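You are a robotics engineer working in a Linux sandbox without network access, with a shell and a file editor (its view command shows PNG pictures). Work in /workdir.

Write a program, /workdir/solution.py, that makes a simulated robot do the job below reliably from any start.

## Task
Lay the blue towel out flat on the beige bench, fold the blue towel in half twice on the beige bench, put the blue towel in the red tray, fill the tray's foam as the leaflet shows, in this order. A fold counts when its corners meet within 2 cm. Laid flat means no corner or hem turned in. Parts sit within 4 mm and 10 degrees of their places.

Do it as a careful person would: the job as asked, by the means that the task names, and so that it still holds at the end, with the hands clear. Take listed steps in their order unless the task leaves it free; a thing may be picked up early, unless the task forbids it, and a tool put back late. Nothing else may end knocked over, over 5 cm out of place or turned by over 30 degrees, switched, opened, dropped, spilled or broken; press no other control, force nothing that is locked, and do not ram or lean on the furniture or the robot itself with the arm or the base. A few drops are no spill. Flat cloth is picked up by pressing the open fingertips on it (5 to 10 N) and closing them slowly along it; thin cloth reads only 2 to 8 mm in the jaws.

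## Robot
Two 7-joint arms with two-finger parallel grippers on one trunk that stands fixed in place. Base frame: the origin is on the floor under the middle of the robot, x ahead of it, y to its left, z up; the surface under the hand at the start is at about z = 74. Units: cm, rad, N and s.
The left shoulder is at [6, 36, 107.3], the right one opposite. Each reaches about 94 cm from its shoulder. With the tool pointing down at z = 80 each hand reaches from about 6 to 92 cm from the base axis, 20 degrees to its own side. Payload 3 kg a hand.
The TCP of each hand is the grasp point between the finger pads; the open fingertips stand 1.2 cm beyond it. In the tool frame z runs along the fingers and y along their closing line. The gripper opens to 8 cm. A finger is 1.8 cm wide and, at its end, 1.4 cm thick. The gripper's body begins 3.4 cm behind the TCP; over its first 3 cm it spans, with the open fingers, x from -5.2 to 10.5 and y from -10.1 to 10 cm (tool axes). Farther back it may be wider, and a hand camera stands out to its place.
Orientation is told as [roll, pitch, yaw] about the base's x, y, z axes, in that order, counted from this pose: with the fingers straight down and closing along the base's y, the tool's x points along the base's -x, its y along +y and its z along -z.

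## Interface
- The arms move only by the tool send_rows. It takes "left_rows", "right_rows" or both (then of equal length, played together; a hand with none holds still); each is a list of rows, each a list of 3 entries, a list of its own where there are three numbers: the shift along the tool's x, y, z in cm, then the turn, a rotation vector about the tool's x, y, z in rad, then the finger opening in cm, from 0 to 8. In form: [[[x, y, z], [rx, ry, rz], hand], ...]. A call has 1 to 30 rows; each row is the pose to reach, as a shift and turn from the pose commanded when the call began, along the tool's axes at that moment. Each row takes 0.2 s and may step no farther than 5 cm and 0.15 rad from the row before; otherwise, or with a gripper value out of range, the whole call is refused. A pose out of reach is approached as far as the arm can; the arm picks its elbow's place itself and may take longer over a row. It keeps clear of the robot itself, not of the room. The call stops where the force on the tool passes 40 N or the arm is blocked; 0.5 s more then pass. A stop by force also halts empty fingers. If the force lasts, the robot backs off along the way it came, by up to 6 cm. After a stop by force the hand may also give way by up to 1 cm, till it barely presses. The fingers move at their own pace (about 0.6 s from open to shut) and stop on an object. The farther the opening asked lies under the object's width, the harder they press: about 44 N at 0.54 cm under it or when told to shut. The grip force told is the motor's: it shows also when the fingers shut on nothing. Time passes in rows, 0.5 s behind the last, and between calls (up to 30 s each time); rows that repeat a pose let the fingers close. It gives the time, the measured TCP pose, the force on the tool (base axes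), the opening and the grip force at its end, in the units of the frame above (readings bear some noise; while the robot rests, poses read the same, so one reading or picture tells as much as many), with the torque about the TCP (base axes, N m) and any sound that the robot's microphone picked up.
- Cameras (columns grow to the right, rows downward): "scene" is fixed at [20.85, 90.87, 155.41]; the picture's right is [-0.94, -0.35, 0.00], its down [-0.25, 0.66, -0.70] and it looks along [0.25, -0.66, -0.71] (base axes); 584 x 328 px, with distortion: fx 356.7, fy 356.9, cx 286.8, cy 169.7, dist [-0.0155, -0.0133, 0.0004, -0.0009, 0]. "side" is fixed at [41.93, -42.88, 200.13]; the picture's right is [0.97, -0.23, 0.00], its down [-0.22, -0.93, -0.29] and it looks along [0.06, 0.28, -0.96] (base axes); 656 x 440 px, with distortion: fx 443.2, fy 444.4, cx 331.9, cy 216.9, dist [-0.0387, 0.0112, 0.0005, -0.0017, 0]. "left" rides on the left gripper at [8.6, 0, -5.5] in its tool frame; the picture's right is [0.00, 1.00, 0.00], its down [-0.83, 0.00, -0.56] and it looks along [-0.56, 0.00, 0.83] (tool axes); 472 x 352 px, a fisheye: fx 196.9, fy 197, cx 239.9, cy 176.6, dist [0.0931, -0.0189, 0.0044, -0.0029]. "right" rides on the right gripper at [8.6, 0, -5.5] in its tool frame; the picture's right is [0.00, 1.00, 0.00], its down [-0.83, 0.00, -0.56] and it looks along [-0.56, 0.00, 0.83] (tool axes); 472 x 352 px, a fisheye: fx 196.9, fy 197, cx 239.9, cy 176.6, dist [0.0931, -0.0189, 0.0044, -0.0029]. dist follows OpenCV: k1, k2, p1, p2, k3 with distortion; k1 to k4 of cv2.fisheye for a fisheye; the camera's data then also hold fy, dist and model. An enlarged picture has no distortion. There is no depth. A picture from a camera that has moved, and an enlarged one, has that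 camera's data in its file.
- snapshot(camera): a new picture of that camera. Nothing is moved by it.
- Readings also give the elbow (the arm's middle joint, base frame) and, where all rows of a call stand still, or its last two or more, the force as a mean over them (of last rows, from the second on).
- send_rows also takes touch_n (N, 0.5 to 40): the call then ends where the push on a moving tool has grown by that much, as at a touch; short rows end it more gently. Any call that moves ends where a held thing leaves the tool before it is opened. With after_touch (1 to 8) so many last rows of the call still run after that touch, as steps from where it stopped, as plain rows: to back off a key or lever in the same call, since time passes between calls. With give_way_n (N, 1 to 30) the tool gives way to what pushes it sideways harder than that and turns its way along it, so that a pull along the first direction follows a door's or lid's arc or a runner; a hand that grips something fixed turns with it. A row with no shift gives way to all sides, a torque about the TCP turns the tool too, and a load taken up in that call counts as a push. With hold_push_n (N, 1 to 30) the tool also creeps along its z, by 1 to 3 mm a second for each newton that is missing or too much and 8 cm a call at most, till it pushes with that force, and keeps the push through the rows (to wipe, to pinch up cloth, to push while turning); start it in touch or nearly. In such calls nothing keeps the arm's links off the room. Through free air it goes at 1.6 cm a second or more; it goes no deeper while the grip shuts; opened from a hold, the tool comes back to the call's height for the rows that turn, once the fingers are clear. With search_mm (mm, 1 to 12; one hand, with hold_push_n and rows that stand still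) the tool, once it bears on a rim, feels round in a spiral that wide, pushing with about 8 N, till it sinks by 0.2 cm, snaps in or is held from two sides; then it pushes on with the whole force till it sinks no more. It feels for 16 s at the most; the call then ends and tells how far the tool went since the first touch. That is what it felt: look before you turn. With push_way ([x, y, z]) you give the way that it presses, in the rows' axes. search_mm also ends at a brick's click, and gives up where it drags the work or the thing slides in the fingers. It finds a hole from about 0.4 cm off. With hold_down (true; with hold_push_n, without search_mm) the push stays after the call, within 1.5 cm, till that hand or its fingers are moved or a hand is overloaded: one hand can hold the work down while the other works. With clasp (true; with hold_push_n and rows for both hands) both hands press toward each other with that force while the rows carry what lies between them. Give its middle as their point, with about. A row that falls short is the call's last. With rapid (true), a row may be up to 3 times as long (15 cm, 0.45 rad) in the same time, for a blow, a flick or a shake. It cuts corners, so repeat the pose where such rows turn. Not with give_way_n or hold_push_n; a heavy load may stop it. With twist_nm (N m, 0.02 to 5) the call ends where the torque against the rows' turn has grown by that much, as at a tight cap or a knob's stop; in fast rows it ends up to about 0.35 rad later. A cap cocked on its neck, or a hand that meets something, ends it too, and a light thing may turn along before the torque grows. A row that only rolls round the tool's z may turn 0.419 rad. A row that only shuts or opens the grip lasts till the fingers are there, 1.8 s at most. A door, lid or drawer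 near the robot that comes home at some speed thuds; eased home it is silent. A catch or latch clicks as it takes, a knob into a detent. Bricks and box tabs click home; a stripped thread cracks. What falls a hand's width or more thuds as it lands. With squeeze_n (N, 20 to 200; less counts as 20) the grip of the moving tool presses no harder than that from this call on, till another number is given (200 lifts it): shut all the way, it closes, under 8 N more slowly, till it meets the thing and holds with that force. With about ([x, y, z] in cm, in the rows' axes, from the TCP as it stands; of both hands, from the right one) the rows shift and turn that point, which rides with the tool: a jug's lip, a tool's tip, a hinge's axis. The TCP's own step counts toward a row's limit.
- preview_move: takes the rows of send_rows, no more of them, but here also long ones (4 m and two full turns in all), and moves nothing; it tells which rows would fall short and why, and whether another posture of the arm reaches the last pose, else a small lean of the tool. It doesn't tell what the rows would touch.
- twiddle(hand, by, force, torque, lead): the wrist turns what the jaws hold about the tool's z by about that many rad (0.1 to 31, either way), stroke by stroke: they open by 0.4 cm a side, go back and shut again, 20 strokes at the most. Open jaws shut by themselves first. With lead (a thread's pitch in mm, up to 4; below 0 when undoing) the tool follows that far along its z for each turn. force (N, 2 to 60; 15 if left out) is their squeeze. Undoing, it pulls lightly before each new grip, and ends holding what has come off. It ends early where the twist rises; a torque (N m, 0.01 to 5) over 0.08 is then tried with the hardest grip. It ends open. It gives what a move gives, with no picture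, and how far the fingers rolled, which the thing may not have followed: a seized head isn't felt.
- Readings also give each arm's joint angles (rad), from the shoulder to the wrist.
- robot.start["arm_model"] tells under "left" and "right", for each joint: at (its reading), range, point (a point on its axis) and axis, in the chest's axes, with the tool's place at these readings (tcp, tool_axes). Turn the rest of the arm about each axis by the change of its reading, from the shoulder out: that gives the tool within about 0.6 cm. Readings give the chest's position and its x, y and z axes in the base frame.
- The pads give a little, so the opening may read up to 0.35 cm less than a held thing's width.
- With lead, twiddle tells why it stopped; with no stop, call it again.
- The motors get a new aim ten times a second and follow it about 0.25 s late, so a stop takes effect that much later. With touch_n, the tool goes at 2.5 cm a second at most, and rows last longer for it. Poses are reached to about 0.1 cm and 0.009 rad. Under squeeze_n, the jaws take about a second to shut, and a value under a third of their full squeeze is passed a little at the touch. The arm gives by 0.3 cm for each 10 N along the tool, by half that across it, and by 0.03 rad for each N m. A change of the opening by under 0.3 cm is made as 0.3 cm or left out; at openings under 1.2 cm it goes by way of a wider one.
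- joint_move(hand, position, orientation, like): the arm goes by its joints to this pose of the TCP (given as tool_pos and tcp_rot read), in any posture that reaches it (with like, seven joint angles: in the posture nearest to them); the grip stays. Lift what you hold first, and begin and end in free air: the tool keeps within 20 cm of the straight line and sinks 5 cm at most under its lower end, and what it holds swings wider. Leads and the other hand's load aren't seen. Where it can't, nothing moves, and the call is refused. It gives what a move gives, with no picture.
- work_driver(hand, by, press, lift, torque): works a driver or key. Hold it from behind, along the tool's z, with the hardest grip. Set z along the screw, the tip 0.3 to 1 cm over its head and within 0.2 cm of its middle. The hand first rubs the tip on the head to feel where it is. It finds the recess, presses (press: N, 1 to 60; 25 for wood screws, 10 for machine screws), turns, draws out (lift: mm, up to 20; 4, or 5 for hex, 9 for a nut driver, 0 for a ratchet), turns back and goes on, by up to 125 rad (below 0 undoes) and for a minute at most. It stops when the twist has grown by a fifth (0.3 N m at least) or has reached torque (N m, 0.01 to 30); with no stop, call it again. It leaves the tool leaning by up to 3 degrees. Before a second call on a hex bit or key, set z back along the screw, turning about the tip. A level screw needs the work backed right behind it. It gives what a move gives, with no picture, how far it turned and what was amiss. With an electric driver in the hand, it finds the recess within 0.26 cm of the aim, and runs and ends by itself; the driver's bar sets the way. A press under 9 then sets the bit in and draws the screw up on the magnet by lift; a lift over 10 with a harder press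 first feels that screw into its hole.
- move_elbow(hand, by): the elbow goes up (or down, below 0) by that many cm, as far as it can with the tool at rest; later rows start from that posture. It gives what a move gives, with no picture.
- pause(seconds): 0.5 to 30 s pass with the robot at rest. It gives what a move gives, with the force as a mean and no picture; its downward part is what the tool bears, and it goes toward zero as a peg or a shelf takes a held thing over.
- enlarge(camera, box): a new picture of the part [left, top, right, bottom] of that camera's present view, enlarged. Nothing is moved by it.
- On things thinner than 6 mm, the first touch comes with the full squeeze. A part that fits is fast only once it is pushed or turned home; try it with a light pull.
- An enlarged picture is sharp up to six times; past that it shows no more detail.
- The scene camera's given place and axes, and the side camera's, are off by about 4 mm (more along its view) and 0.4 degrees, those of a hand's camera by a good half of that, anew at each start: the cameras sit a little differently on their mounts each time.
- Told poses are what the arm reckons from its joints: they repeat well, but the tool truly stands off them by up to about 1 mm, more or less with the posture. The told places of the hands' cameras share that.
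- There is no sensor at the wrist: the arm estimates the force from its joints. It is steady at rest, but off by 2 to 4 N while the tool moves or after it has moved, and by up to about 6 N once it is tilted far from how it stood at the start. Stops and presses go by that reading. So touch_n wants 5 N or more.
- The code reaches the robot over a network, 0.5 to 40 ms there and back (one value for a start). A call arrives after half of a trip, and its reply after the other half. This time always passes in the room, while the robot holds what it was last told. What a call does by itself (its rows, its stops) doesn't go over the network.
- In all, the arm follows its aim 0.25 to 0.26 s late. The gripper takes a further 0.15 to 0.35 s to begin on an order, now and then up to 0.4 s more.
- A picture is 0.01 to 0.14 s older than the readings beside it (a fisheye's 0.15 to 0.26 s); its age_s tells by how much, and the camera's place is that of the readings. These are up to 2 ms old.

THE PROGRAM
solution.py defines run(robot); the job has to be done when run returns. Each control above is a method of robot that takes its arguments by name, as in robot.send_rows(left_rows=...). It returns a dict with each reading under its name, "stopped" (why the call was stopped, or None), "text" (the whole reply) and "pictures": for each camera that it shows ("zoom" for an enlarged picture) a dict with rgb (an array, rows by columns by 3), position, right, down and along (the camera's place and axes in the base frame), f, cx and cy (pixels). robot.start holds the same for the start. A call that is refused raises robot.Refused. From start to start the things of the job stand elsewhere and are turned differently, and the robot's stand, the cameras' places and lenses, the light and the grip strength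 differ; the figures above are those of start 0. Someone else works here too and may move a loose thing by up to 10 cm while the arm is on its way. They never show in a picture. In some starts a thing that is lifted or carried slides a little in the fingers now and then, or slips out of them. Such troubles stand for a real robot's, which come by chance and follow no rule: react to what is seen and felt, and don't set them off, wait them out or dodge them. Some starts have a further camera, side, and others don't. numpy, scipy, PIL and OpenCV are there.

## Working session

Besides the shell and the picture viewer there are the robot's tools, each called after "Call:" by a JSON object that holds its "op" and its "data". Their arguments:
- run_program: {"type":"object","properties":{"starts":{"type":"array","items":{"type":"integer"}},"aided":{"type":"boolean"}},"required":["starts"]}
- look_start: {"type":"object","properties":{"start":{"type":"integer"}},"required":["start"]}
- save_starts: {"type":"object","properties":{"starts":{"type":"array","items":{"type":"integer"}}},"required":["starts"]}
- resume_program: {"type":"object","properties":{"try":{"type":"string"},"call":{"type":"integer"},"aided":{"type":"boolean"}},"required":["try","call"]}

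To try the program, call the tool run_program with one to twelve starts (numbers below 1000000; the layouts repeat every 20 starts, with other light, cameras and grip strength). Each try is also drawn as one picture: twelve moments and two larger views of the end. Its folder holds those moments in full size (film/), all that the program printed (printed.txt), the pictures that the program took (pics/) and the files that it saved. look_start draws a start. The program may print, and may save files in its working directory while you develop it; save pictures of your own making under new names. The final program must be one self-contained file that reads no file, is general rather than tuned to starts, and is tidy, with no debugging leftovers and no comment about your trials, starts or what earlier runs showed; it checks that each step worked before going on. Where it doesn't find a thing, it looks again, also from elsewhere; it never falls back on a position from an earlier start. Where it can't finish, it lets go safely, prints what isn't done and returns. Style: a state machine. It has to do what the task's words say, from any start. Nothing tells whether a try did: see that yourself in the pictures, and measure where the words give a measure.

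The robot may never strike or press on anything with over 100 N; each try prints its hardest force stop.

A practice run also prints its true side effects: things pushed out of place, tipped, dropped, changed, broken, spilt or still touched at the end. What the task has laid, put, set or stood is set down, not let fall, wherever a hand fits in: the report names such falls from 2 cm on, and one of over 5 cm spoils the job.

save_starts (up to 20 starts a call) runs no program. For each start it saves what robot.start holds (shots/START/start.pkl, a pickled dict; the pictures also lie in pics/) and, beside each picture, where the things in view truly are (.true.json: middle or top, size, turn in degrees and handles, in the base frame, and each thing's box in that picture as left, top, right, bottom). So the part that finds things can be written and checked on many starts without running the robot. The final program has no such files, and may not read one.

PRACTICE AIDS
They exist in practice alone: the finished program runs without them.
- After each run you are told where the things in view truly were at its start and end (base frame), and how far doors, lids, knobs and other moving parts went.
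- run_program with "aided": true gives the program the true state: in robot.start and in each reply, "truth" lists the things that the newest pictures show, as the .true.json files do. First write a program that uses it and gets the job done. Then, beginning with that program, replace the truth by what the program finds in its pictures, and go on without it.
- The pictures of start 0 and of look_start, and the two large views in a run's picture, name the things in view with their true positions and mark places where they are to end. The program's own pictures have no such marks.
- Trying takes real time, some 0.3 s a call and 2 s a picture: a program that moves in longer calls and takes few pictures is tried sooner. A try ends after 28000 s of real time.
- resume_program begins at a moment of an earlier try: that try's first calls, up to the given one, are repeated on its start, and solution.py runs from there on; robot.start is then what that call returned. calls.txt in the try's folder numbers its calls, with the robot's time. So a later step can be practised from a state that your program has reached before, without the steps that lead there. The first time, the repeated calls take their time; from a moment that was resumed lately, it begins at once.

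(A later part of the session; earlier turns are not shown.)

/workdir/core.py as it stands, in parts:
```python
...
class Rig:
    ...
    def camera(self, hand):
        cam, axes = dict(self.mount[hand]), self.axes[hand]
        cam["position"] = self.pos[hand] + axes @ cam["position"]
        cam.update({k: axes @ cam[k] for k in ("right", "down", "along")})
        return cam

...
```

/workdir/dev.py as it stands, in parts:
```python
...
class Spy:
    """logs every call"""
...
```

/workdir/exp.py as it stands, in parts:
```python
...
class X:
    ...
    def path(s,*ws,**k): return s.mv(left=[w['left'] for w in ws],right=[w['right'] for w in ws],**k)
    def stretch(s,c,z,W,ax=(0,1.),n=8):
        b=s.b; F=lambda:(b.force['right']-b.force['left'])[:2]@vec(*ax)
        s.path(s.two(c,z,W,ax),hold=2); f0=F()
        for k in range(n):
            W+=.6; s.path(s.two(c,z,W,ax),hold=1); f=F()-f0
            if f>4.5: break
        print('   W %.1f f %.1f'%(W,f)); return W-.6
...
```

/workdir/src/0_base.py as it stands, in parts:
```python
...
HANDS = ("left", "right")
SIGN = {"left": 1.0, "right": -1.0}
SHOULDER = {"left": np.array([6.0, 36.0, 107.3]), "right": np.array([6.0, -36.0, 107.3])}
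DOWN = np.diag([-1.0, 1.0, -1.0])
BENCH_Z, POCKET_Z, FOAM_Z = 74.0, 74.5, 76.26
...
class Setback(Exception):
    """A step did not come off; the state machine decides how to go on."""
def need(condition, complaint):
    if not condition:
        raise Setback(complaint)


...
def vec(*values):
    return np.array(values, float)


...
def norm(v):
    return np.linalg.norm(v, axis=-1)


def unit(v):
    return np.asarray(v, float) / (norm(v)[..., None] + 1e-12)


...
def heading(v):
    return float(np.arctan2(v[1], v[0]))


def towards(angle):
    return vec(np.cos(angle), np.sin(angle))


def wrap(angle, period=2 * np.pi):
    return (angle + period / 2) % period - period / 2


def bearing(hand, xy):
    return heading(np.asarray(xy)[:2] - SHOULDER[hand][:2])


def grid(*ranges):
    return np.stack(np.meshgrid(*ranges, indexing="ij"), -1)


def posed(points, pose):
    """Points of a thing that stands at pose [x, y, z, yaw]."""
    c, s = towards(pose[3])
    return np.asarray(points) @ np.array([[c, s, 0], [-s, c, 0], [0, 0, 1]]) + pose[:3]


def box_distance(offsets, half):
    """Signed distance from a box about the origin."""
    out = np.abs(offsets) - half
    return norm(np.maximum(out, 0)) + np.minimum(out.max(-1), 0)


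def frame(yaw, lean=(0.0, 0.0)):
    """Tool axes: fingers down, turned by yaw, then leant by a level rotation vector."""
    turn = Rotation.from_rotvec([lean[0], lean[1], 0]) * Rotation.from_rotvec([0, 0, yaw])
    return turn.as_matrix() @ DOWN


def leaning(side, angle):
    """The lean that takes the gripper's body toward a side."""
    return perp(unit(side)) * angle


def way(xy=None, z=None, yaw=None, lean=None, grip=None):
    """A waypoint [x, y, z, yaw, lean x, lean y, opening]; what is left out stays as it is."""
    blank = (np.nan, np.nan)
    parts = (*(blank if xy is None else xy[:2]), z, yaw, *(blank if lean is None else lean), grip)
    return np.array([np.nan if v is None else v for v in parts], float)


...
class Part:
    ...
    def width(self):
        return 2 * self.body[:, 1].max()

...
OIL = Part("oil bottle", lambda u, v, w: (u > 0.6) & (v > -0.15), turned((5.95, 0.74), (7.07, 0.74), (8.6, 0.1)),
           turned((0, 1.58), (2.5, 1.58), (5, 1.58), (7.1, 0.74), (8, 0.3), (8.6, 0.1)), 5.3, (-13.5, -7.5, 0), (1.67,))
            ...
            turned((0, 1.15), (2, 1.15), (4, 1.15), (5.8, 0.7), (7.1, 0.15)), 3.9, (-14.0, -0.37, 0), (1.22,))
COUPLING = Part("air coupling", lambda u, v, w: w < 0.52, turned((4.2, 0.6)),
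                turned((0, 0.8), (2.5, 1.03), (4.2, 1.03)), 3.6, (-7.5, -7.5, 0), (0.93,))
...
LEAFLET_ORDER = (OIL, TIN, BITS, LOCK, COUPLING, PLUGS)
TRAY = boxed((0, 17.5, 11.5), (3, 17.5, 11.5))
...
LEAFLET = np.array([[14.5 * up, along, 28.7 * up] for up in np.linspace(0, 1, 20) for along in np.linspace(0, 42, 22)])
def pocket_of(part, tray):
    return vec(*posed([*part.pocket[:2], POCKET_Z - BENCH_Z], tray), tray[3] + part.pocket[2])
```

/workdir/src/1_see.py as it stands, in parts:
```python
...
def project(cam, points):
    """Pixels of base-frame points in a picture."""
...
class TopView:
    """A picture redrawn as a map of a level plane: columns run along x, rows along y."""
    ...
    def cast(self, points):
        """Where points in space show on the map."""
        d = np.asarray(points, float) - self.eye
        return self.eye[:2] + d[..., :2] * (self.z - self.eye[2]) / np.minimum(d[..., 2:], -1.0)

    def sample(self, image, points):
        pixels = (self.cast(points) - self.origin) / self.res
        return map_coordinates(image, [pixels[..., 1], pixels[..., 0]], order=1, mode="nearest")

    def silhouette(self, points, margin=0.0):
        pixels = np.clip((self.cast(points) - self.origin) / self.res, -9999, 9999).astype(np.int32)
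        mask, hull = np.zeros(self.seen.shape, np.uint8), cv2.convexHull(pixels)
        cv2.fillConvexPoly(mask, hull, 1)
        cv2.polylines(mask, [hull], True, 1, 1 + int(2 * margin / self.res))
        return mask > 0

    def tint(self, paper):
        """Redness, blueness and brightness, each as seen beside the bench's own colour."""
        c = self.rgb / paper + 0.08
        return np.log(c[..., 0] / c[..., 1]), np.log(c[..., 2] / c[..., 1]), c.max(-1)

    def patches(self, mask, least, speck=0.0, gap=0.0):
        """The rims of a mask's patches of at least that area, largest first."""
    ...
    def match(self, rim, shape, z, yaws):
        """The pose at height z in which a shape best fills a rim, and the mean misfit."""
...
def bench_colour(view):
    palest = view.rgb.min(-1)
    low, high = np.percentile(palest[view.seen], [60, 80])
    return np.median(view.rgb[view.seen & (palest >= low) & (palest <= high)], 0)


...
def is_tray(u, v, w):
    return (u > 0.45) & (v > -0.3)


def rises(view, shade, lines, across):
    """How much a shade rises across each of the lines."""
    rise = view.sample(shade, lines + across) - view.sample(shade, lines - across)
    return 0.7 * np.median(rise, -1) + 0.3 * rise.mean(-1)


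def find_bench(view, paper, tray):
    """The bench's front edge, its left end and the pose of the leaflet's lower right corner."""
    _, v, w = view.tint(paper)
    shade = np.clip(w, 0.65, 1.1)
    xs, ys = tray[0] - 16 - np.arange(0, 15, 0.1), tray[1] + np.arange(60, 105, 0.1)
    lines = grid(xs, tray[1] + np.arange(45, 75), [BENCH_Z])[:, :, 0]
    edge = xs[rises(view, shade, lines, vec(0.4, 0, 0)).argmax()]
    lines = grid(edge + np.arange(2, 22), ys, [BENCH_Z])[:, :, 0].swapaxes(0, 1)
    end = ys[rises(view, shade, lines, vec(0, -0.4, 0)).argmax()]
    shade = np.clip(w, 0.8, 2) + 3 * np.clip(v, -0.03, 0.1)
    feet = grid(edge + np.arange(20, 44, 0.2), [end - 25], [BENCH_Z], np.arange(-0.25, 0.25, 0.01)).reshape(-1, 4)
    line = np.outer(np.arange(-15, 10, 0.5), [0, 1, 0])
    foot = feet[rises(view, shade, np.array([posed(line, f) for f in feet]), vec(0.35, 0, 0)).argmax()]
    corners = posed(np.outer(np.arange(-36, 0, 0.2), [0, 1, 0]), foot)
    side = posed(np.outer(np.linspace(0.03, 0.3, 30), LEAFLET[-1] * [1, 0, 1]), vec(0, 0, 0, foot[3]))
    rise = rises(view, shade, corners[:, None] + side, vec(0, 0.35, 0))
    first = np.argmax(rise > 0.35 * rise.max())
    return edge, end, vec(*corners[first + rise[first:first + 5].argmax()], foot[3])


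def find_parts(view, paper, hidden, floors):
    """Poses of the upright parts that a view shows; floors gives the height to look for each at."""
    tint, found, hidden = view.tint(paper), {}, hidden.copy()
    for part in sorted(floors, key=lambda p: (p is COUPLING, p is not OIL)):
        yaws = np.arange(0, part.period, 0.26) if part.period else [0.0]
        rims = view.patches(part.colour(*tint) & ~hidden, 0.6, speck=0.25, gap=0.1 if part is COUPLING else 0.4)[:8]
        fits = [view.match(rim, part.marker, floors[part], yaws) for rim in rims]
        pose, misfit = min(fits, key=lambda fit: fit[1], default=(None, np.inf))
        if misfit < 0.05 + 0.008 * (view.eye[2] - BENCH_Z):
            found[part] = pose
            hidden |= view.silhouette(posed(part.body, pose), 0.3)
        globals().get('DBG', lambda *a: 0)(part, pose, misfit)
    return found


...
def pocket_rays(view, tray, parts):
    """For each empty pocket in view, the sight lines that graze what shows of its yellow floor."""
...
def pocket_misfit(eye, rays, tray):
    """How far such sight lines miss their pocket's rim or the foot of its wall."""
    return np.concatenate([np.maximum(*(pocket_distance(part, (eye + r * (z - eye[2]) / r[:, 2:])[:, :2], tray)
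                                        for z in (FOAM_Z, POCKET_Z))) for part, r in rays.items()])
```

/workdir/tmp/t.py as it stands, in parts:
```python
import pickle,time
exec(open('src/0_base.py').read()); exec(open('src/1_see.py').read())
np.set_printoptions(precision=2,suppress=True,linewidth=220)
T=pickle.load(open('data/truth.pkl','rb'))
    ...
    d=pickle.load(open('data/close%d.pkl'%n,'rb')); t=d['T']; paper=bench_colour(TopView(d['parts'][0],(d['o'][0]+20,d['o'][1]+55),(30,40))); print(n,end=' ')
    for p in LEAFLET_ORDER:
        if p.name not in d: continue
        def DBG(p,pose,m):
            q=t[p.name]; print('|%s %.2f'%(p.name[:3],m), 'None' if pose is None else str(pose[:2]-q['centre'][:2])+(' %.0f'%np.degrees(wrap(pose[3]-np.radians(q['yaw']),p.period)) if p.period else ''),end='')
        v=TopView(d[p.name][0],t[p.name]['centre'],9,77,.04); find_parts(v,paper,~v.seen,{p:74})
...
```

View /workdir/tmp/a.png

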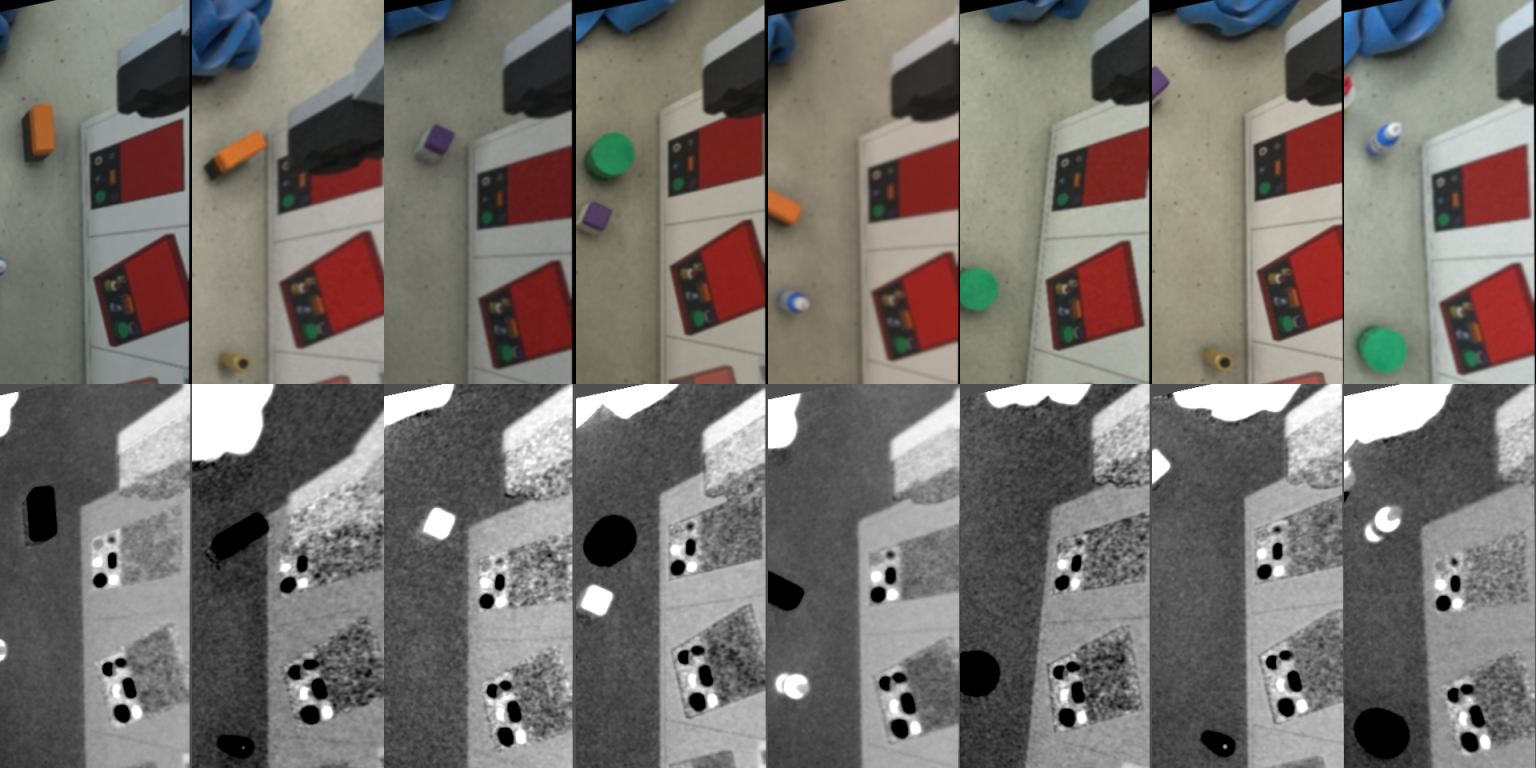

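```bash
cd /workdir; python - <<'E'
s=open('src/1_see.py').read()
a=s.index('    shade = np.clip(w, 0.8, 2)'); b=s.index('def find_parts')
s=s[:a]+'''    shade = np.clip(v, 0, 0.07)
    feet = grid(edge + np.arange(20, 44, 0.2), [end - 25], [BENCH_Z], np.arange(-0.25, 0.25, 0.01)).reshape(-1, 4)
    line = np.outer(np.arange(-15, 10, 0.5), [0, 1, 0])
    foot = feet[rises(view, shade, np.array([posed(line, f) for f in feet]), vec(0.35, 0, 0)).argmax()]
    margin = posed(grid([0.6], np.arange(0, -36, -0.2), [0])[0, :, 0], foot)
    corner = margin[np.cumsum(view.sample(shade, margin) - 0.035).argmax()]
    return edge, end, vec(corner[0] - 0.6, corner[1], BENCH_Z, foot[3])


'''+s[b:]
s=s.replace("misfit < 0.05 + 0.008 * (view.eye[2] - BENCH_Z)","misfit < 0.1 + 0.004 * (view.eye[2] - BENCH_Z)")
open('src/1_see.py','w').write(s)
s=open('src/0_base.py').read()
s=s.replace('w < 0.52,','(w < 0.52) & (v < 0.25),')
open('src/0_base.py','w').write(s)
E
python tmp/t.py | tail -32 | head -26 | cut -d'|' -f1 | paste - - -
cat > src/2_rig.py <<'E'
# ---------------------------------------------------------------- the arms

class Rig:
    """The two arms, moved through waypoints in the base frame."""

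    def __init__(self, robot):
        self.robot = robot
        self.pos, self.axes, self.aim, self.width, self.force, self.joints = {}, {}, {}, {}, {}, {}
        self.mount, self.text = {}, ""
        self.read(robot.start)
        for h in HANDS:
            self.aim[h] = self.measured(h, min(8.0, self.width[h]))
            cam, back = dict(robot.start["pictures"][h]), self.axes[h].T
            cam["position"] = back @ (cam["position"] - self.pos[h])
            cam.update({k: back @ cam[k] for k in ("right", "down", "along")})
            self.mount[h] = cam
        self.trim = {h: np.zeros(6) for h in HANDS}

    def read(self, reply):
        self.text = reply.get("text", "")
        for h in HANDS:
            self.pos[h] = vec(*reply[h + "_tool_pos"])
            self.axes[h] = Rotation.from_euler("xyz", reply[h + "_tcp_rot"]).as_matrix() @ DOWN
            self.width[h] = reply[h + "_gripper_width"]
            self.force[h] = vec(*reply.get(h + "_mean force", reply[h + "_ft_force"]))
            self.joints[h] = vec(*reply[h + "_joint angles"])

    def measured(self, hand, grip, about=None):
        """Where a hand is, as a waypoint; of the yaws that fit, the one nearest to about or to the wrist's turn."""
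        along = self.axes[hand][:, 2]
        lean = unit(vec(along[1], -along[0])) * np.arccos(np.clip(-along[2], -1, 1))
        yaw = heading((frame(0, lean) @ DOWN).T @ self.axes[hand] @ DOWN[:, 0])
        if about is None:
            about = bearing(hand, self.pos[hand]) + SIGN[hand] * self.joints[hand][6]
        return vec(*self.pos[hand], about + wrap(yaw - about), *lean, grip)

    def attempt(self, step=4.5, turn=0.145, hold=0, options=None, **paths):
        """Runs the hands through their waypoints, together; tells whether they got to the last."""
        paths = {h: list(np.atleast_2d(w)) for h, w in paths.items()}
        now = {h: self.aim[h] for h in paths}
        rows = {h: [] for h in paths}
        for i in range(max(map(len, paths.values()))):
            goal = {h: w[min(i, len(w) - 1)] for h, w in paths.items()}
            goal = {h: np.where(np.isnan(goal[h]), now[h], goal[h]) for h in paths}
            count = 1
            for h in paths:
                d = goal[h] - now[h]
                count = max(count, norm(d[:3]) / step, np.hypot(d[3], norm(d[4:6])) / turn + 0.05)
            for h in paths:
                line = np.linspace(now[h], goal[h], int(np.ceil(count)) + 1)[1:]
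                line[:, 6] = goal[h][6]
                rows[h].extend(line)
            now = goal
        rows = {h: rows[h] + [now[h]] * hold for h in paths}
        return all(self.send({h: rows[h][first:first + 30] for h in paths}, options or {})
                   for first in range(0, len(next(iter(rows.values()))), 30))

    def move(self, **arguments):
        need(self.attempt(**arguments), "a move was cut short")

    def send(self, poses, options):
        reply = self.robot.send_rows(**{h + "_rows": self.relative(h, p) for h, p in poses.items()}, **options)
        self.read(reply)
        cut = reply["stopped"] or "approached as far" in reply["text"]
        for h, p in poses.items():
            self.aim[h] = self.measured(h, p[-1][6]) if cut or "hold_push_n" in options else p[-1]
        return not cut

    def relative(self, hand, poses):
        aim = self.aim[hand]
        back = frame(aim[3], aim[4:6]).T
        return [[(back @ (p[:3] - aim[:3])).tolist(),
                 Rotation.from_matrix(back @ frame(p[3], p[4:6])).as_rotvec().tolist(), float(p[6])] for p in poses]

    def fingers(self, options=None, **openings):
        """Rows that only work the grippers."""
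        return self.attempt(options=options, **{h: [way(grip=g) for g in np.atleast_1d(gs)] for h, gs in openings.items()})

    def posture(self, hand, goal, like):
        """Takes a hand to an upright waypoint with its joints near the given ones."""
        self.read(self.robot.joint_move(hand=hand, position=goal[:3].tolist(), orientation=[0, 0, float(goal[3])], like=list(like)))
        self.aim[hand] = self.measured(hand, self.aim[hand][6], goal[3])

    def trimmed(self, hand, cam, trim):
        """A hand's picture with its camera's place corrected by a shift and a turn in the tool's axes."""
        axes = self.axes[hand]
        turn = Rotation.from_rotvec(axes @ trim[3:]).as_matrix()
        return dict(cam, position=cam["position"] + axes @ trim[:3], **{k: turn @ cam[k] for k in ("right", "down", "along")})

    def shoot(self, hand, centre, half, z=BENCH_Z):
        """An enlarged picture of a patch of a level plane, from a hand's camera."""
        hx, hy = np.broadcast_to(half, 2)
        patch = grid(centre[0] + vec(-hx, 0, hx), centre[1] + vec(-hy, 0, hy), [z]).reshape(-1, 3)
        uv = project(self.mount[hand], (patch - self.pos[hand]) @ self.axes[hand])
        size = np.array(self.mount[hand]["rgb"].shape[1::-1])
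        low = np.clip(uv.min(0), 0, size - 20)
        high = np.clip(uv.max(0), low + 20, size)
        cam = self.robot.enlarge(camera=hand, box=[int(v) for v in (*low, *high)])["pictures"]["zoom"]
        return self.trimmed(hand, cam, self.trim[hand])

    def look(self, hand, centre, half, z=BENCH_Z, res=0.1):
        return TopView(self.shoot(hand, centre, half, z), centre, np.add(half, 2), z, res)

    def overhead(self, hand, xy, height, pitch=0.3):
        """The waypoint that puts a hand's camera over xy."""
        p = vec(xy[0], xy[1], height) - frame(0, (0, pitch)) @ self.mount[hand]["position"]
        return way(p, p[2], 0, (0, pitch), 8)


def room(pose, obstacles):
    """The least distance between the gripper, at a waypoint, and some points."""
    q, gap = (obstacles - pose[:3]) @ frame(pose[3], pose[4:6]), pose[6] / 2
    boxes = (((2.65, 0, -13.4), (7.85, 10.1, 10)), ((0, 0, -2.1), (1.1, gap + 2.6, 1.3)), ((0, 0, 0.2), (0.9, gap + 1.5, 1.0)))
    return min(box_distance(q - middle, half).min() for middle, half in boxes)


def reach(hand, pose):
    """How much farther than a waypoint an arm could stretch."""
    along, back = frame(pose[3], pose[4:6])[:, 2], SHOULDER[hand] - pose[:3]
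    return 72.3 - norm(back + 21.1 * along - 8.8 * unit(back - along * (back @ along)))


def wrist_room(hand, pose):
    """How far the last joint is from its stops at a waypoint, with the elbow up."""
    turn = SIGN[hand] * (pose[3] - bearing(hand, pose))
    return min(turn + 3.65, 2.08 - turn)
E
cat > src/3_parts.py <<'E'
# ---------------------------------------------------------------- the bench and its rigid things

class Bench:
    """What is known of the bench, and the handling of the tray and the parts on it."""

    def __init__(self, rig):
        self.rig = rig
        self.paper, self.parts, self.seated = {}, {}, []
        self.tray = self.home = self.leaflet = self.edge = self.end = None
        self.heap = np.zeros((0, 3))

    # ----- finding things

    def survey(self):
        rig = self.rig
        rig.move(**{h: way(z=112) for h in HANDS})
        rig.move(left=rig.overhead("left", (48, 42), 126))
        for station in ((48, -12), (50, -35), (58, 5)):
            rig.move(hold=1, right=rig.overhead("right", station, 126))
            view = TopView(rig.robot.snapshot(camera="right")["pictures"]["right"], (55, -10), (32, 50), 76, 0.2)
            self.paper["right"] = bench_colour(view)
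            reds = view.patches(is_tray(*view.tint(self.paper["right"])), 250, gap=1.0)
            if reds:
                break
        need(reds, "the tray is not in sight")
        self.tray = vec(*(reds[0].mean(0) - vec(4, 0)), BENCH_Z, 0)
        self.find_tray()
        self.home = self.tray.copy()
        rig.move(hold=1, left=rig.overhead("left", self.tray[:2] + vec(-6, 61), 120))
        view = rig.look("left", self.tray[:2] + vec(0, 65), (27, 34))
        self.paper["left"] = bench_colour(view)
        self.edge, self.end, self.leaflet = find_bench(view, self.paper["left"], self.tray)

    def find_tray(self):
        """Places the tray by its red rim, from above."""
        for offset in ((-5, 0), (-2, 8), (-2, -8)):
            self.rig.move(hold=1, right=[way(z=max(90, self.rig.pos["right"][2])),
                                         self.rig.overhead("right", self.tray[:2] + offset, 120)])
            view = self.rig.look("right", self.tray, (28, 24), 77)
            for rim in view.patches(is_tray(*view.tint(self.paper["right"])), 250, gap=1.5)[:1]:
                pose, misfit = view.match(rim, TRAY, BENCH_Z, np.arange(-0.6, 0.61, 0.1))
                self.tray = pose
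                if misfit < 0.5:
                    return
        raise Setback("the tray's rim is not in sight")

    def spot_parts(self, hand, view, wanted):
        """The wanted parts that stand on the bench in a view."""
        foot = view.eye[:2] + (view.xy - view.eye[:2]) * (view.eye[2] - BENCH_Z) / (view.eye[2] - view.z)
        hidden = view.silhouette(posed(LEAFLET, self.leaflet), 0.3) | view.silhouette(posed(TRAY, self.tray), 0.3)
        found = find_parts(view, self.paper[hand], hidden, {part: BENCH_Z for part in wanted})
        return {part: pose for part, pose in found.items() if self.edge < pose[0] < self.edge + 50 and pose[1] < self.end}

    def find_loose(self, wanted):
        """Searches the bench from above for parts that are not in the foam."""
        missing = set(wanted)
        side = self.home[1] + 11.5
        for x, y in ((14, 50), (17, 22), (8, 64), (22, 40), (8, 5)):
            self.withdraw("right")
            self.rig.move(hold=1, left=[way(z=max(90, self.rig.pos["left"][2])),
                                        self.rig.overhead("left", (self.edge + x, side + y), 116)])
            for centre in grid(self.edge + vec(11, 29), side + y + vec(-12, 12)).reshape(-1, 2):
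                view = self.rig.look("left", centre, (12, 15), 77, 0.07)
                for part, pose in self.spot_parts("left", view, self.loose()).items():
                    if (np.abs(view.cast(pose[:3] + vec(0, 0, 4)) - centre) < vec(11.5, 14.5)).all():
                        self.parts[part] = pose
                        missing.discard(part)
            if not missing:
                return
        raise Setback("not found standing: " + ", ".join(part.name for part in missing))

    def loose(self):
        return [part for part in LEAFLET_ORDER if part not in self.seated]

    # ----- planning

    def obstacles(self, but=None):
        others = [posed(part.body, pose) for part, pose in self.parts.items() if part is not but]
        return np.vstack([posed(LEAFLET, self.leaflet), posed(TRAY, self.tray), self.heap, *others])

    def stance(self, hand, part, pose, tip, rise, play):
        """The best waypoint to have a part at a pose between the fingers, and its merit."""
        obstacles, period = self.obstacles(part), part.period or np.pi / 12
        obstacles = obstacles[norm(obstacles[:, :2] - pose[:2]) < 25]
        obstacles = np.vstack([obstacles, [0, 0, 0]])
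        best = (-np.inf, None)
        for yaw in wrap(pose[3], period) + period * np.arange(-int(5 / period), int(5 / period) + 1):
            grasp = way(pose, pose[2] + part.grip + rise, yaw, leaning(towards(yaw), tip), part.width + 2 * play)
            merit = min(room(grasp, obstacles), 1.5, 4 * (wrist_room(hand, grasp) - 0.2), reach(hand, grasp) - 1)
            merit -= 0.05 * abs(yaw - bearing(hand, pose))
            best = max(best, (merit, grasp), key=lambda option: option[0])
        return best

    def plan(self, hand, part, goal):
        """Waypoints to take a part and to set it down at a goal, and the merit of the worse."""
        plans = []
        for tip in (0.0, 0.25, -0.25) if part is not OIL else (0.0,):
            for rise in (0.0, 0.45) if part.height < 5 else (0.0,):
                take = self.stance(hand, part, self.parts[part], tip, rise, 0.8)
                put = self.stance(hand, part, goal, tip, rise, 0.45)
                plans.append((min(take[0], put[0]) - 2 * abs(tip) - rise, take[1], put[1]))
        return max(plans, key=lambda plan: plan[0])

    def free_spot(self, part, xs, ys):
        """The place in a region that keeps a part farthest from the others."""
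        spots = grid(np.arange(*xs), np.arange(*ys)).reshape(-1, 2)
        gaps = [norm(spots - pose[:2]) - 3 * (OIL in (part, other)) for other, pose in self.parts.items() if other is not part]
        merit = np.minimum(np.min(gaps, 0), 10) - 0.02 * norm(spots - self.parts[part][:2])
        return vec(*spots[merit.argmax()], BENCH_Z, 0)

    def route(self, start, goal):
        """Level points from one place to another that go round the leaflet's corner."""
        limit, corner = self.leaflet[0] - 9, self.leaflet[1] - 12
        detour = [vec(limit, p[1]) for p in (start, goal) if p[0] > limit and max(start[1], goal[1]) > corner]
        return [vec(*start[:2]), *detour, vec(*goal[:2])]

    def travel(self, hand, goal, height):
        """Takes a hand over a waypoint, turning it on the way."""
        points = self.route(self.rig.pos[hand], goal)
        legs = [way(p, height) for p in points]
        longest = 1 + int(np.argmax(norm(np.diff(points, axis=0))))
        legs[longest][3:6] = goal[3:6]
        legs[0][2] = max(height, self.rig.aim[hand][2])
        self.rig.move(hold=1, **{hand: legs})

    def withdraw(self, hand):
        """Takes an empty hand up and out to its own side."""
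        y = self.home[1] + (66 if hand == "left" else -8)
        rest = way((self.edge + 12, y), 104, 0, (0, 0), 8)
        if norm(self.rig.aim[hand][:3] - rest[:3]) > 1:
            self.rig.move(**{hand: [way(z=max(90, self.rig.aim[hand][2])), way(z=max(96, self.rig.aim[hand][2])), rest]})

    # ----- handling parts

    def take(self, hand, part, goal):
        """Grips a part after a look from close above; gives the waypoint at which to set it down."""
        rig = self.rig
        for _ in range(4):
            _, grasp, _ = self.plan(hand, part, goal)
            if rig.aim[hand][6] < 8:
                rig.fingers(**{hand: 8})
            self.travel(hand, grasp, 87)
            found = self.spot_parts(hand, rig.look(hand, grasp, 11, 77, 0.05), self.loose())
            self.parts.update({p: pose for p, pose in found.items() if norm(pose[:2] - grasp[:2]) < 10})
            need(part in found, f"the {part.name} is not where it was")
            if norm(found[part][:2] - grasp[:2]) < 1.5:
                break
        merit, grasp, put = self.plan(hand, part, goal)
        print('take', hand, part.name, round(merit, 2), grasp, put) #DEV
        need(merit > -0.8, f"no room to take the {part.name}")
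        rig.move(**{hand: [way(grasp, 87, grasp[3], grasp[4:6], 8), way(z=BENCH_Z + part.height + 2, grip=grasp[6])]})
        need(rig.attempt(step=1.5, options={"touch_n": 8}, **{hand: grasp}), f"a finger met something by the {part.name}")
        rig.fingers({"squeeze_n": 40}, **{hand: [0, 0]})
        self.check_held(hand, part)
        return put

    def check_held(self, hand, part):
        need(abs(self.rig.width[hand] - part.width + 0.1) < 0.5, f"the {part.name} is not in the fingers")

    def carry(self, hand, part, put, least):
        """Brings a held part over a waypoint, no higher than what is on the way calls for."""
        rig = self.rig
        points = self.route(rig.pos[hand], put)
        track = np.vstack([np.linspace(a, b, 40) for a, b in zip(points, points[1:])])
        obstacles = self.obstacles(part)[len(LEAFLET):]
        gaps = norm(obstacles[:, None, :2] - track).min(1)
        below = rig.aim[hand][2] - BENCH_Z
        height = max(BENCH_Z + below + least, obstacles[gaps < part.width / 2 + 4.5, 2].max(initial=0) + below + 1.2,
                     obstacles[gaps < 16, 2].max(initial=0) - 2.4 + 11 * norm(put[4:6]))
        self.travel(hand, put, height)
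        self.check_held(hand, part)

    def let_go(self, hand, opening):
        self.rig.fingers(**{hand: [opening] * 3})
        self.rig.move(**{hand: way(z=87)})

    def shift(self, hand, part, goal):
        """Sets a part down elsewhere on the bench."""
        rig = self.rig
        put = self.take(hand, part, goal)
        self.carry(hand, part, put, 1.5)
        rig.move(**{hand: way(z=put[2] + 1.2)})
        rig.attempt(step=0.3, options={"touch_n": 6}, **{hand: way(z=put[2] - 0.3)})
        print('  set', rig.pos[hand][2] - put[2], rig.force[hand], rig.width[hand]) #DEV
        self.parts[part] = goal
        self.let_go(hand, put[6])

    # ----- the tray and its foam

    def slide_tray(self, goal):
        """Draws the tray to a place by the middle of its right wall."""
        rig = self.rig
        start, end = (posed([1.0, -11.2, 2.3], pose) for pose in (self.tray, goal))
        self.travel("right", way(start, None, self.tray[3], (0, 0)), 88)
        rig.move(right=way(z=79.5, grip=3.4))
        need(rig.attempt(step=1.0, options={"touch_n": 8}, right=way(z=start[2])), "a finger met the tray's rim")
        rig.fingers({"squeeze_n": 40}, right=[0, 0])
        print('tray wall', rig.width['right']) #DEV
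        need(0.1 < rig.width["right"] < 1.5, "the tray's wall is not in the fingers")
        rig.move(step=0.8, turn=0.04, hold=1, right=way(end, yaw=goal[3]))
        self.let_go("right", 3.0)
        self.tray = goal.copy()
        self.find_tray()
        need(norm(self.tray[:2] - goal[:2]) < 1.5, "the tray did not follow")

    def gauge_foam(self):
        """Fits the foam's pose and the right camera's seat to views of the empty pockets from several sides."""
        rig, views = self.rig, []
        middle = posed([-11, 0, 0], self.tray)[:2]
        for yaw, offset, z in ((0, 4, 92), (0, 0, 83), (1.5, 4, 90), (2.7, 3, 87)):
            rig.move(hold=2, right=way(middle + towards(yaw) * offset, max(z, 87 if self.seated else 0), yaw, (0, 0), 8))
            view = rig.look("right", middle, (6.5, 11), FOAM_Z, 0.04)
            rays = pocket_rays(view, self.tray, self.loose())
            if rays:
                views.append((view.eye, rays, rig.axes["right"]))
        need(len(views) > 2, "the foam's pockets are not in sight")

        def misfit(p):
            tray, errors = vec(p[0], p[1], BENCH_Z, p[2]), [(p[3:] + rig.trim["right"]) * np.repeat([0.7, 30], 3)]
            for eye, rays, axes in views:
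                turn = Rotation.from_rotvec(axes @ p[6:]).as_matrix()
                errors.append(pocket_misfit(eye + axes @ p[3:6], {k: r @ turn.T for k, r in rays.items()}, tray))
            return np.concatenate(errors)

        fit = least_squares(misfit, np.r_[self.tray[[0, 1, 3]], np.zeros(6)], loss="soft_l1", f_scale=0.03, x_scale="jac", max_nfev=30)
        print('gauge', fit.x, np.median(np.abs(fit.fun))) #DEV
        need(np.median(np.abs(fit.fun)) < 0.07, "the foam's pockets do not match")
        self.tray[[0, 1, 3]] = fit.x[:3]
        rig.trim["right"] = rig.trim["right"] + fit.x[3:]

    def aim_at_pocket(self, part):
        """Checks the pocket from above it, and corrects the tray's place by what it shows."""
        view = self.rig.look("right", pocket_of(part, self.tray), 5, FOAM_Z, 0.03)
        rays = pocket_rays(view, self.tray, [part])
        if not rays:
            return False
        fit = least_squares(lambda p: pocket_misfit(view.eye, rays, self.tray + vec(*p, 0, 0)), [0, 0], loss="cauchy", f_scale=0.04)
        print('  aim', fit.x, np.median(np.abs(fit.fun))) #DEV
        if np.median(np.abs(fit.fun)) > 0.08 or norm(fit.x) > 0.7:
            return False
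        self.tray[:2] += fit.x
        return True

    def insert(self, part):
        """Takes a part from the bench and seats it in its pocket."""
        rig = self.rig
        put = self.take("right", part, pocket_of(part, self.tray))
        self.carry("right", part, put, 11)
        self.aim_at_pocket(part)
        put[:2] = pocket_of(part, self.tray)[:2]
        rig.move(hold=1, right=[way(put), way(z=put[2] + FOAM_Z - POCKET_Z + 1.2)])
        rig.attempt(step=0.3, options={"touch_n": 8}, right=way(z=put[2] - 0.4))
        print('  in', rig.pos['right'] - put[:3], rig.force['right'], rig.width['right']) #DEV
        if rig.pos["right"][2] > put[2] + 0.9:
            rig.attempt(hold=9, options={"hold_push_n": 10, "search_mm": 5}, right=way())
            print('  search', rig.pos['right'] - put[:3], rig.force['right'], rig.width['right']) #DEV
        self.parts[part] = pocket_of(part, self.tray)
        self.seated.append(part)
        self.let_go("right", put[6])
E
cat > build.py <<'E'
import glob,sys,re
src='\n\n'.join(open(f).read().rstrip()+'\n' for f in sorted(glob.glob('/workdir/src/*.py')))
open('/workdir/main.py','w').write(src)
if 'final' in sys.argv:
    out=''.join(l for l in src.splitlines(True) if '#DEV' not in l and 'DBG' not in l)
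    open('/workdir/solution.py','w').write(out)
E
python build.py; cat > solution.py <<'E'
import sys,traceback
sys.path.insert(0,'/workdir')
from main import *
from dev import Spy
def run(robot):
    r=Spy(robot)
    try: go(r)
    except Setback as e: print('ABORT',e)
    except Exception: print(traceback.format_exc())
def go(r):
    rig=Rig(r); b=Bench(rig); b.survey(); print('survey',b.tray[:2]-r.T['red tray']['centre'][:2],b.tray[3],b.edge-r.edge,b.leaflet[:2]-r.o[:2],r.t)
    b.find_loose(b.loose()); print({p.name[:3]:round(norm(q[:2]-r.T[p.name]['centre'][:2]),1) for p,q in b.parts.items()},r.t)
    side=b.home[1]+11.5
    for p in sorted(b.parts,key=lambda p:-p.height):
        if b.parts[p][1]-p.width/2<side+44: b.shift('left',p,b.free_spot(p,(b.edge+4,b.leaflet[0]-6),(side+48,b.end-4)))
    print('parked',r.t); b.withdraw('left')
    b.slide_tray(b.home-vec(0,4.5,0,0)); print('slid',b.tray-b.home,r.t)
    b.slide_tray(b.home); print('slid',b.tray-b.home,r.t)
    b.gauge_foam(); print(b.tray[:2]-r.truth['red tray']['centre'][:2])
    # the towel still lies in the middle in this trial: relay beside the tray's right wall is out of the left arm's reach, so stop here
E
```

```text
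0 -1.1 0.1 [-0.68 -0.24  0.   -0.  ] 	1 -0.6 0.6 [ 0.28 -0.34  0.   -0.01] 	2 -1.1 0.5 [-0.05 -0.6   0.    0.  ] 
3 -0.3 0.2 [-0.15  6.8   0.    0.  ] 	4 -0.2 0.2 [ 0.54 -0.26  0.    0.  ] 	5 -1.0 1.2 [ 0.42 -0.52  0.    0.  ] 
6 -0.5 0.7 [ 0.27 -0.35  0.   -0.01] 	7 -1.2 0.5 [-0.55 -0.1   0.    0.  ] 	8 -0.6 0.1 [ 0.09 -0.44  0.   -0.  ] 
9 -0.8 0.5 [ 0.25 -0.6   0.    0.  ] 	10 -1.1 0.6 [-0.25 -0.5   0.    0.  ] 	11 -0.9 0.3 [ 0.17 -0.81  0.   -0.01] 
12 -0.9 1.2 [ 0.35 -0.3   0.    0.  ] 	13 -0.2 0.1 [ 0.7  -0.46  0.    0.01] 	14 -0.3 0.5 [ 0.74 -0.56  0.    0.  ] 
15 -0.4 0.4 [ 0.33 -0.16  0.    0.  ] 	16 -0.5 0.1 [-0.15 -0.34  0.   -0.  ] 	17 -0.5 -0.2 [ 0.27 -0.8   0.   -0.  ] 
18 -1.0 0.6 [ 0.3  -0.83  0.    0.01] 	19 -0.6 0.4 [ -0.3  -15.23   0.    -0.  ] 	2 -0.8 0.6 [ 0.55 -0.1   0.    0.  ] 
4 -0.8 0.4 [ 0.07 -0.47  0.   -0.01] 	6 -0.6 0.0 [-0.16 -0.06  0.   -0.01] 	9 -0.8 0.0 [ 0.05 -0.5   0.    0.  ] 
11 -0.8 0.4 [ 0.25 -0.5   0.    0.  ] 	17 -0.6 0.3 [ 0.53 -0.05  0.    0.02] 	
```

```bash
cd /workdir; sed -i 's/shade = np.clip(v, 0, 0.07)/shade = np.clip(v, 0, 0.07) * (v < 0.2)/' src/1_see.py; python build.py; python - <<'E'
s=open('solution.py').read()
s=s[:s.index('    # the towel still')]+'''    for p in LEAFLET_ORDER:
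        b.withdraw('right'); b.shift('left',p,vec(b.edge+6,side+9,74,0)); b.withdraw('left'); b.insert(p)
        rig.look('right',b.parts[p],6,77); t=r.truth[p.name]; print('SEAT',p.name,np.array(t['centre'][:2])-b.parts[p][:2],t['foot_top_z'],t['tilt'],t['yaw'],r.t)
'''
open('solution.py','w').write(s)
E
```

```text
(no output)
```

Call:
{"op": "run_program", "data": {"starts": [121,124,125,131,138,139], "aided": true}}

```text
start 121: the program ran to its end; ended at 273 s after 173 calls; force stops 0; side effects: none; picture: runs/038_start121/film.png
truly, at the start (base frame, cm): blue towel middle [62.0, 3.3, 75.8], its own corners [[64.2, 6.7, 74.1], [72.8, 3.4, 75.8], [69.5, -7.6, 74.1], [48.6, 8.6, 74.1]], 34% lying open; beige bench top [59.8, 3.0, 74.0], turned -90.0 degrees; red tray top [63.0, -29.0, 74.4], turned -90.0 degrees; grease tin middle [46.9, 33.7, 75.8], turned 107.0 degrees; oil bottle middle [42.2, 18.0, 78.3], turned 103.0 degrees; threadlock bottle middle [58.0, 27.6, 77.5], turned 133.0 degrees; bit case middle [41.3, 51.6, 76.1], turned -82.0 degrees; earplug case middle [40.9, 25.0, 76.0], turned -16.0 degrees; air coupling middle [65.9, 10.8, 76.1], turned -74.0 degrees; red tray middle [56.5, -29.0, 75.5], turned -90.0 degrees; leaflet middle [76.6, 40.8, 88.3], turned -91.0 degrees
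truly, at the end (base frame, cm): blue towel middle [62.1, 3.4, 75.7], its own corners [[64.2, 6.7, 74.1], [72.7, 3.7, 75.8], [69.6, -7.3, 74.1], [48.5, 8.6, 74.1]], 34% lying open; beige bench top [59.8, 3.0, 74.0], turned -90.0 degrees; red tray top [63.0, -28.8, 74.4], turned -89.0 degrees; grease tin middle [43.4, -22.0, 76.2], turned 3.0 degrees; oil bottle middle [43.1, -36.5, 78.7], turned 46.0 degrees; threadlock bottle middle [42.5, -29.4, 77.9], turned -1.0 degrees; bit case middle [48.9, -28.5, 76.5], turned 91.0 degrees; earplug case middle [51.0, 52.3, 76.0], turned -90.0 degrees; air coupling middle [37.1, 39.1, 75.1], turned -52.0 degrees; red tray middle [56.5, -28.8, 75.5], turned -89.0 degrees; leaflet middle [76.6, 40.8, 88.3], turned -91.0 degrees

start 124: the program ran to its end; ended at 284 s after 162 calls; force stops 0; side effects: none; picture: runs/038_start124/film.png
truly, at the start (base frame, cm): blue towel middle [71.4, 5.6, 76.0], its own corners [[73.8, 6.3, 74.1], [79.7, -1.6, 75.3], [75.1, -6.2, 75.9], [62.4, 13.8, 77.1]], 29% lying open; beige bench top [69.8, 3.0, 74.0], turned -90.0 degrees; red tray top [73.0, -29.0, 74.4], turned -90.0 degrees; grease tin middle [65.1, 15.6, 75.8], turned -90.0 degrees; oil bottle middle [50.9, 31.8, 78.3], turned -137.0 degrees; threadlock bottle middle [57.0, 46.1, 77.5], turned 121.0 degrees; bit case middle [68.8, 24.3, 76.1], turned -10.0 degrees; earplug case middle [69.6, 30.0, 76.0], turned -17.0 degrees; air coupling middle [62.7, 37.2, 76.1], turned 115.0 degrees; red tray middle [66.5, -29.0, 75.5], turned -90.0 degrees; leaflet middle [86.0, 40.6, 88.3], turned -89.0 degrees
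truly, at the end (base frame, cm): blue towel middle [58.0, 3.1, 74.6], its own corners [[74.9, 2.4, 74.1], [70.4, 12.8, 74.1], [45.4, 11.7, 69.9], [48.6, -17.8, 74.1]], 69% lying open; beige bench top [69.8, 3.0, 74.0], turned -90.0 degrees; red tray top [73.1, -29.5, 74.4], turned -90.0 degrees; grease tin middle [53.7, -22.7, 76.2], turned -168.0 degrees; oil bottle middle [53.2, -37.2, 78.7], turned 107.0 degrees; threadlock bottle middle [53.1, -31.3, 79.7], turned -26.0 degrees; bit case middle [59.2, -29.1, 76.5], turned -89.0 degrees; earplug case middle [70.5, 33.1, 75.3], turned -17.0 degrees; air coupling middle [62.7, 37.2, 76.1], turned 115.0 degrees; red tray middle [66.6, -29.5, 75.5], turned -90.0 degrees; leaflet middle [86.0, 40.6, 88.3], turned -89.0 degrees

start 125: the program ran to its end; ended at 27 s after 25 calls; force stops 0; side effects: none; picture: runs/038_start125/film.png
truly, at the start (base frame, cm): blue towel middle [55.8, -2.3, 76.1], its own corners [[59.2, -0.7, 74.1], [63.4, -9.7, 74.6], [55.9, -14.5, 74.1], [49.2, 9.1, 74.1]], 32% lying open; beige bench top [54.7, -2.0, 74.0], turned -90.0 degrees; red tray top [58.0, -34.0, 74.4], turned -90.0 degrees; grease tin middle [56.5, 39.8, 75.8], turned -161.0 degrees; oil bottle middle [50.9, 11.7, 78.3], turned 170.0 degrees; threadlock bottle middle [56.5, 15.8, 77.5], turned -7.0 degrees; bit case middle [41.1, 40.7, 76.1], turned 52.0 degrees; earplug case middle [44.5, 31.6, 76.0], turned -50.0 degrees; air coupling middle [34.5, 11.9, 76.1], turned -16.0 degrees; leaflet middle [70.4, 35.9, 88.3], turned -93.0 degrees; red tray middle [51.5, -34.0, 75.5], turned -90.0 degrees
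truly, at the end (base frame, cm): blue towel middle [55.8, -2.3, 76.1], its own corners [[59.2, -0.7, 74.1], [63.4, -9.7, 74.6], [55.9, -14.5, 74.1], [49.2, 9.1, 74.1]], 32% lying open; beige bench top [54.7, -2.0, 74.0], turned -90.0 degrees; red tray top [58.0, -34.0, 74.4], turned -90.0 degrees; grease tin middle [56.5, 39.8, 75.8], turned -161.0 degrees; oil bottle middle [47.9, 48.5, 78.5], turned -168.0 degrees; threadlock bottle middle [56.5, 15.8, 77.5], turned -7.0 degrees; bit case middle [41.1, 40.7, 76.1], turned 52.0 degrees; earplug case middle [44.5, 31.6, 76.0], turned -50.0 degrees; air coupling middle [34.5, 11.9, 76.1], turned -16.0 degrees; leaflet middle [70.4, 35.9, 88.3], turned -93.0 degrees; red tray middle [51.5, -34.0, 75.5], turned -90.0 degrees

start 131: the program ran to its end; ended at 167 s after 104 calls; force stops 0; side effects: none; picture: runs/038_start131/film.png
truly, at the start (base frame, cm): blue towel middle [54.0, -8.9, 76.1], its own corners [[58.1, -9.2, 74.1], [62.0, -15.4, 75.5], [52.7, -20.8, 74.1], [46.8, 2.0, 74.1]], 31% lying open; beige bench top [54.7, -7.0, 74.0], turned -90.0 degrees; red tray top [58.0, -39.0, 74.4], turned -90.0 degrees; grease tin middle [57.8, 27.8, 75.8], turned -38.0 degrees; oil bottle middle [34.1, 21.8, 78.3], turned 126.0 degrees; threadlock bottle middle [33.4, 8.6, 77.5], turned -24.0 degrees; bit case middle [34.2, 37.1, 76.1], turned -61.0 degrees; earplug case middle [43.2, 28.3, 76.0], turned -23.0 degrees; air coupling middle [44.8, 21.2, 76.1], turned 3.0 degrees; red tray middle [51.5, -39.0, 75.5], turned -90.0 degrees; leaflet middle [71.4, 31.5, 88.3], turned -90.0 degrees
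truly, at the end (base frame, cm): blue towel middle [54.0, -8.9, 76.1], its own corners [[58.1, -9.2, 74.1], [62.0, -15.4, 75.5], [52.7, -20.8, 74.1], [46.8, 2.0, 74.1]], 31% lying open; beige bench top [54.7, -7.0, 74.0], turned -90.0 degrees; red tray top [58.1, -38.9, 74.4], turned -89.0 degrees; grease tin middle [38.6, -32.1, 76.2], turned -155.0 degrees; oil bottle middle [38.3, -46.6, 78.7], turned 48.0 degrees; threadlock bottle middle [49.8, 20.1, 77.5], turned -20.0 degrees; bit case middle [34.2, 37.1, 76.1], turned -61.0 degrees; earplug case middle [43.2, 28.3, 76.0], turned -23.0 degrees; air coupling middle [44.8, 21.2, 76.1], turned 3.0 degrees; red tray middle [51.6, -38.9, 75.5], turned -89.0 degrees; leaflet middle [71.4, 31.5, 88.3], turned -90.0 degrees

start 138: the program ran to its end; ended at 39 s after 31 calls; force stops 0; side effects: shift lock is still touched; picture: runs/038_start138/film.png
truly, at the start (base frame, cm): blue towel middle [56.2, 10.2, 75.9], its own corners [[58.0, 13.7, 74.1], [65.6, 10.5, 74.1], [64.9, 1.8, 75.0], [44.5, 12.8, 74.1]], 31% lying open; beige bench top [49.8, 13.0, 74.0], turned -90.0 degrees; red tray top [53.0, -19.0, 74.4], turned -90.0 degrees; grease tin middle [40.0, 40.3, 75.8], turned -160.0 degrees; oil bottle middle [32.1, 32.5, 78.3], turned -145.0 degrees; threadlock bottle middle [41.5, 29.6, 77.5], turned -128.0 degrees; bit case middle [37.6, 50.3, 76.1], turned 25.0 degrees; earplug case middle [47.3, 24.5, 76.0], turned 139.0 degrees; air coupling middle [55.1, 56.3, 76.1], turned -89.0 degrees; leaflet middle [66.9, 47.7, 88.3], turned -91.0 degrees; red tray middle [46.5, -19.0, 75.5], turned -90.0 degrees
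truly, at the end (base frame, cm): blue towel middle [56.2, 10.2, 75.9], its own corners [[58.0, 13.7, 74.1], [65.6, 10.5, 74.1], [64.9, 1.8, 75.0], [44.5, 12.8, 74.1]], 31% lying open; beige bench top [49.8, 13.0, 74.0], turned -90.0 degrees; red tray top [53.0, -19.0, 74.4], turned -90.0 degrees; grease tin middle [40.0, 40.3, 75.8], turned -160.0 degrees; oil bottle middle [53.1, 40.8, 78.3], turned -142.0 degrees; threadlock bottle middle [31.2, 39.2, 82.3], turned -110.0 degrees; bit case middle [37.6, 50.3, 76.1], turned 25.0 degrees; earplug case middle [47.3, 24.5, 76.0], turned 139.0 degrees; air coupling middle [55.1, 56.3, 76.1], turned -89.0 degrees; red tray middle [46.5, -19.0, 75.5], turned -90.0 degrees; leaflet middle [66.9, 47.7, 88.3], turned -91.0 degrees

start 139: the program ran to its end; ended at 180 s after 120 calls; force stops 0; side effects: none; picture: runs/038_start139/film.png
truly, at the start (base frame, cm): blue towel middle [68.7, 7.5, 76.0], its own corners [[73.6, 9.3, 74.1], [78.0, 3.8, 76.2], [71.7, -4.6, 74.1], [58.0, 16.5, 74.2]], 30% lying open; beige bench top [64.8, 3.0, 74.0], turned -90.0 degrees; red tray top [68.0, -29.0, 74.4], turned -90.0 degrees; grease tin middle [66.3, 45.3, 75.8], turned -50.0 degrees; oil bottle middle [53.7, 51.0, 78.3], turned -173.0 degrees; threadlock bottle middle [58.4, 24.5, 77.5], turned 61.0 degrees; bit case middle [66.8, 30.2, 76.1], turned -81.0 degrees; earplug case middle [57.6, 39.5, 76.0], turned 71.0 degrees; air coupling middle [56.4, 19.5, 76.1], turned -114.0 degrees; leaflet middle [80.8, 37.7, 88.3], turned -91.0 degrees; red tray middle [61.5, -29.0, 75.5], turned -90.0 degrees
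truly, at the end (base frame, cm): blue towel middle [68.7, 7.5, 76.0], its own corners [[73.6, 9.3, 74.1], [78.0, 3.8, 76.2], [71.7, -4.6, 74.1], [58.0, 16.5, 74.2]], 30% lying open; beige bench top [64.8, 3.0, 74.0], turned -90.0 degrees; red tray top [68.1, -29.0, 74.4], turned -90.0 degrees; grease tin middle [48.5, -22.0, 76.2], turned -171.0 degrees; oil bottle middle [48.0, -36.5, 78.7], turned 93.0 degrees; threadlock bottle middle [52.3, 30.4, 77.5], turned 37.0 degrees; bit case middle [66.8, 30.2, 76.1], turned -81.0 degrees; earplug case middle [57.6, 39.5, 76.0], turned 71.0 degrees; air coupling middle [44.3, 36.4, 76.1], turned -175.0 degrees; leaflet middle [80.8, 37.7, 88.3], turned -91.0 degrees; red tray middle [61.6, -29.0, 75.5], turned -90.0 degrees
```

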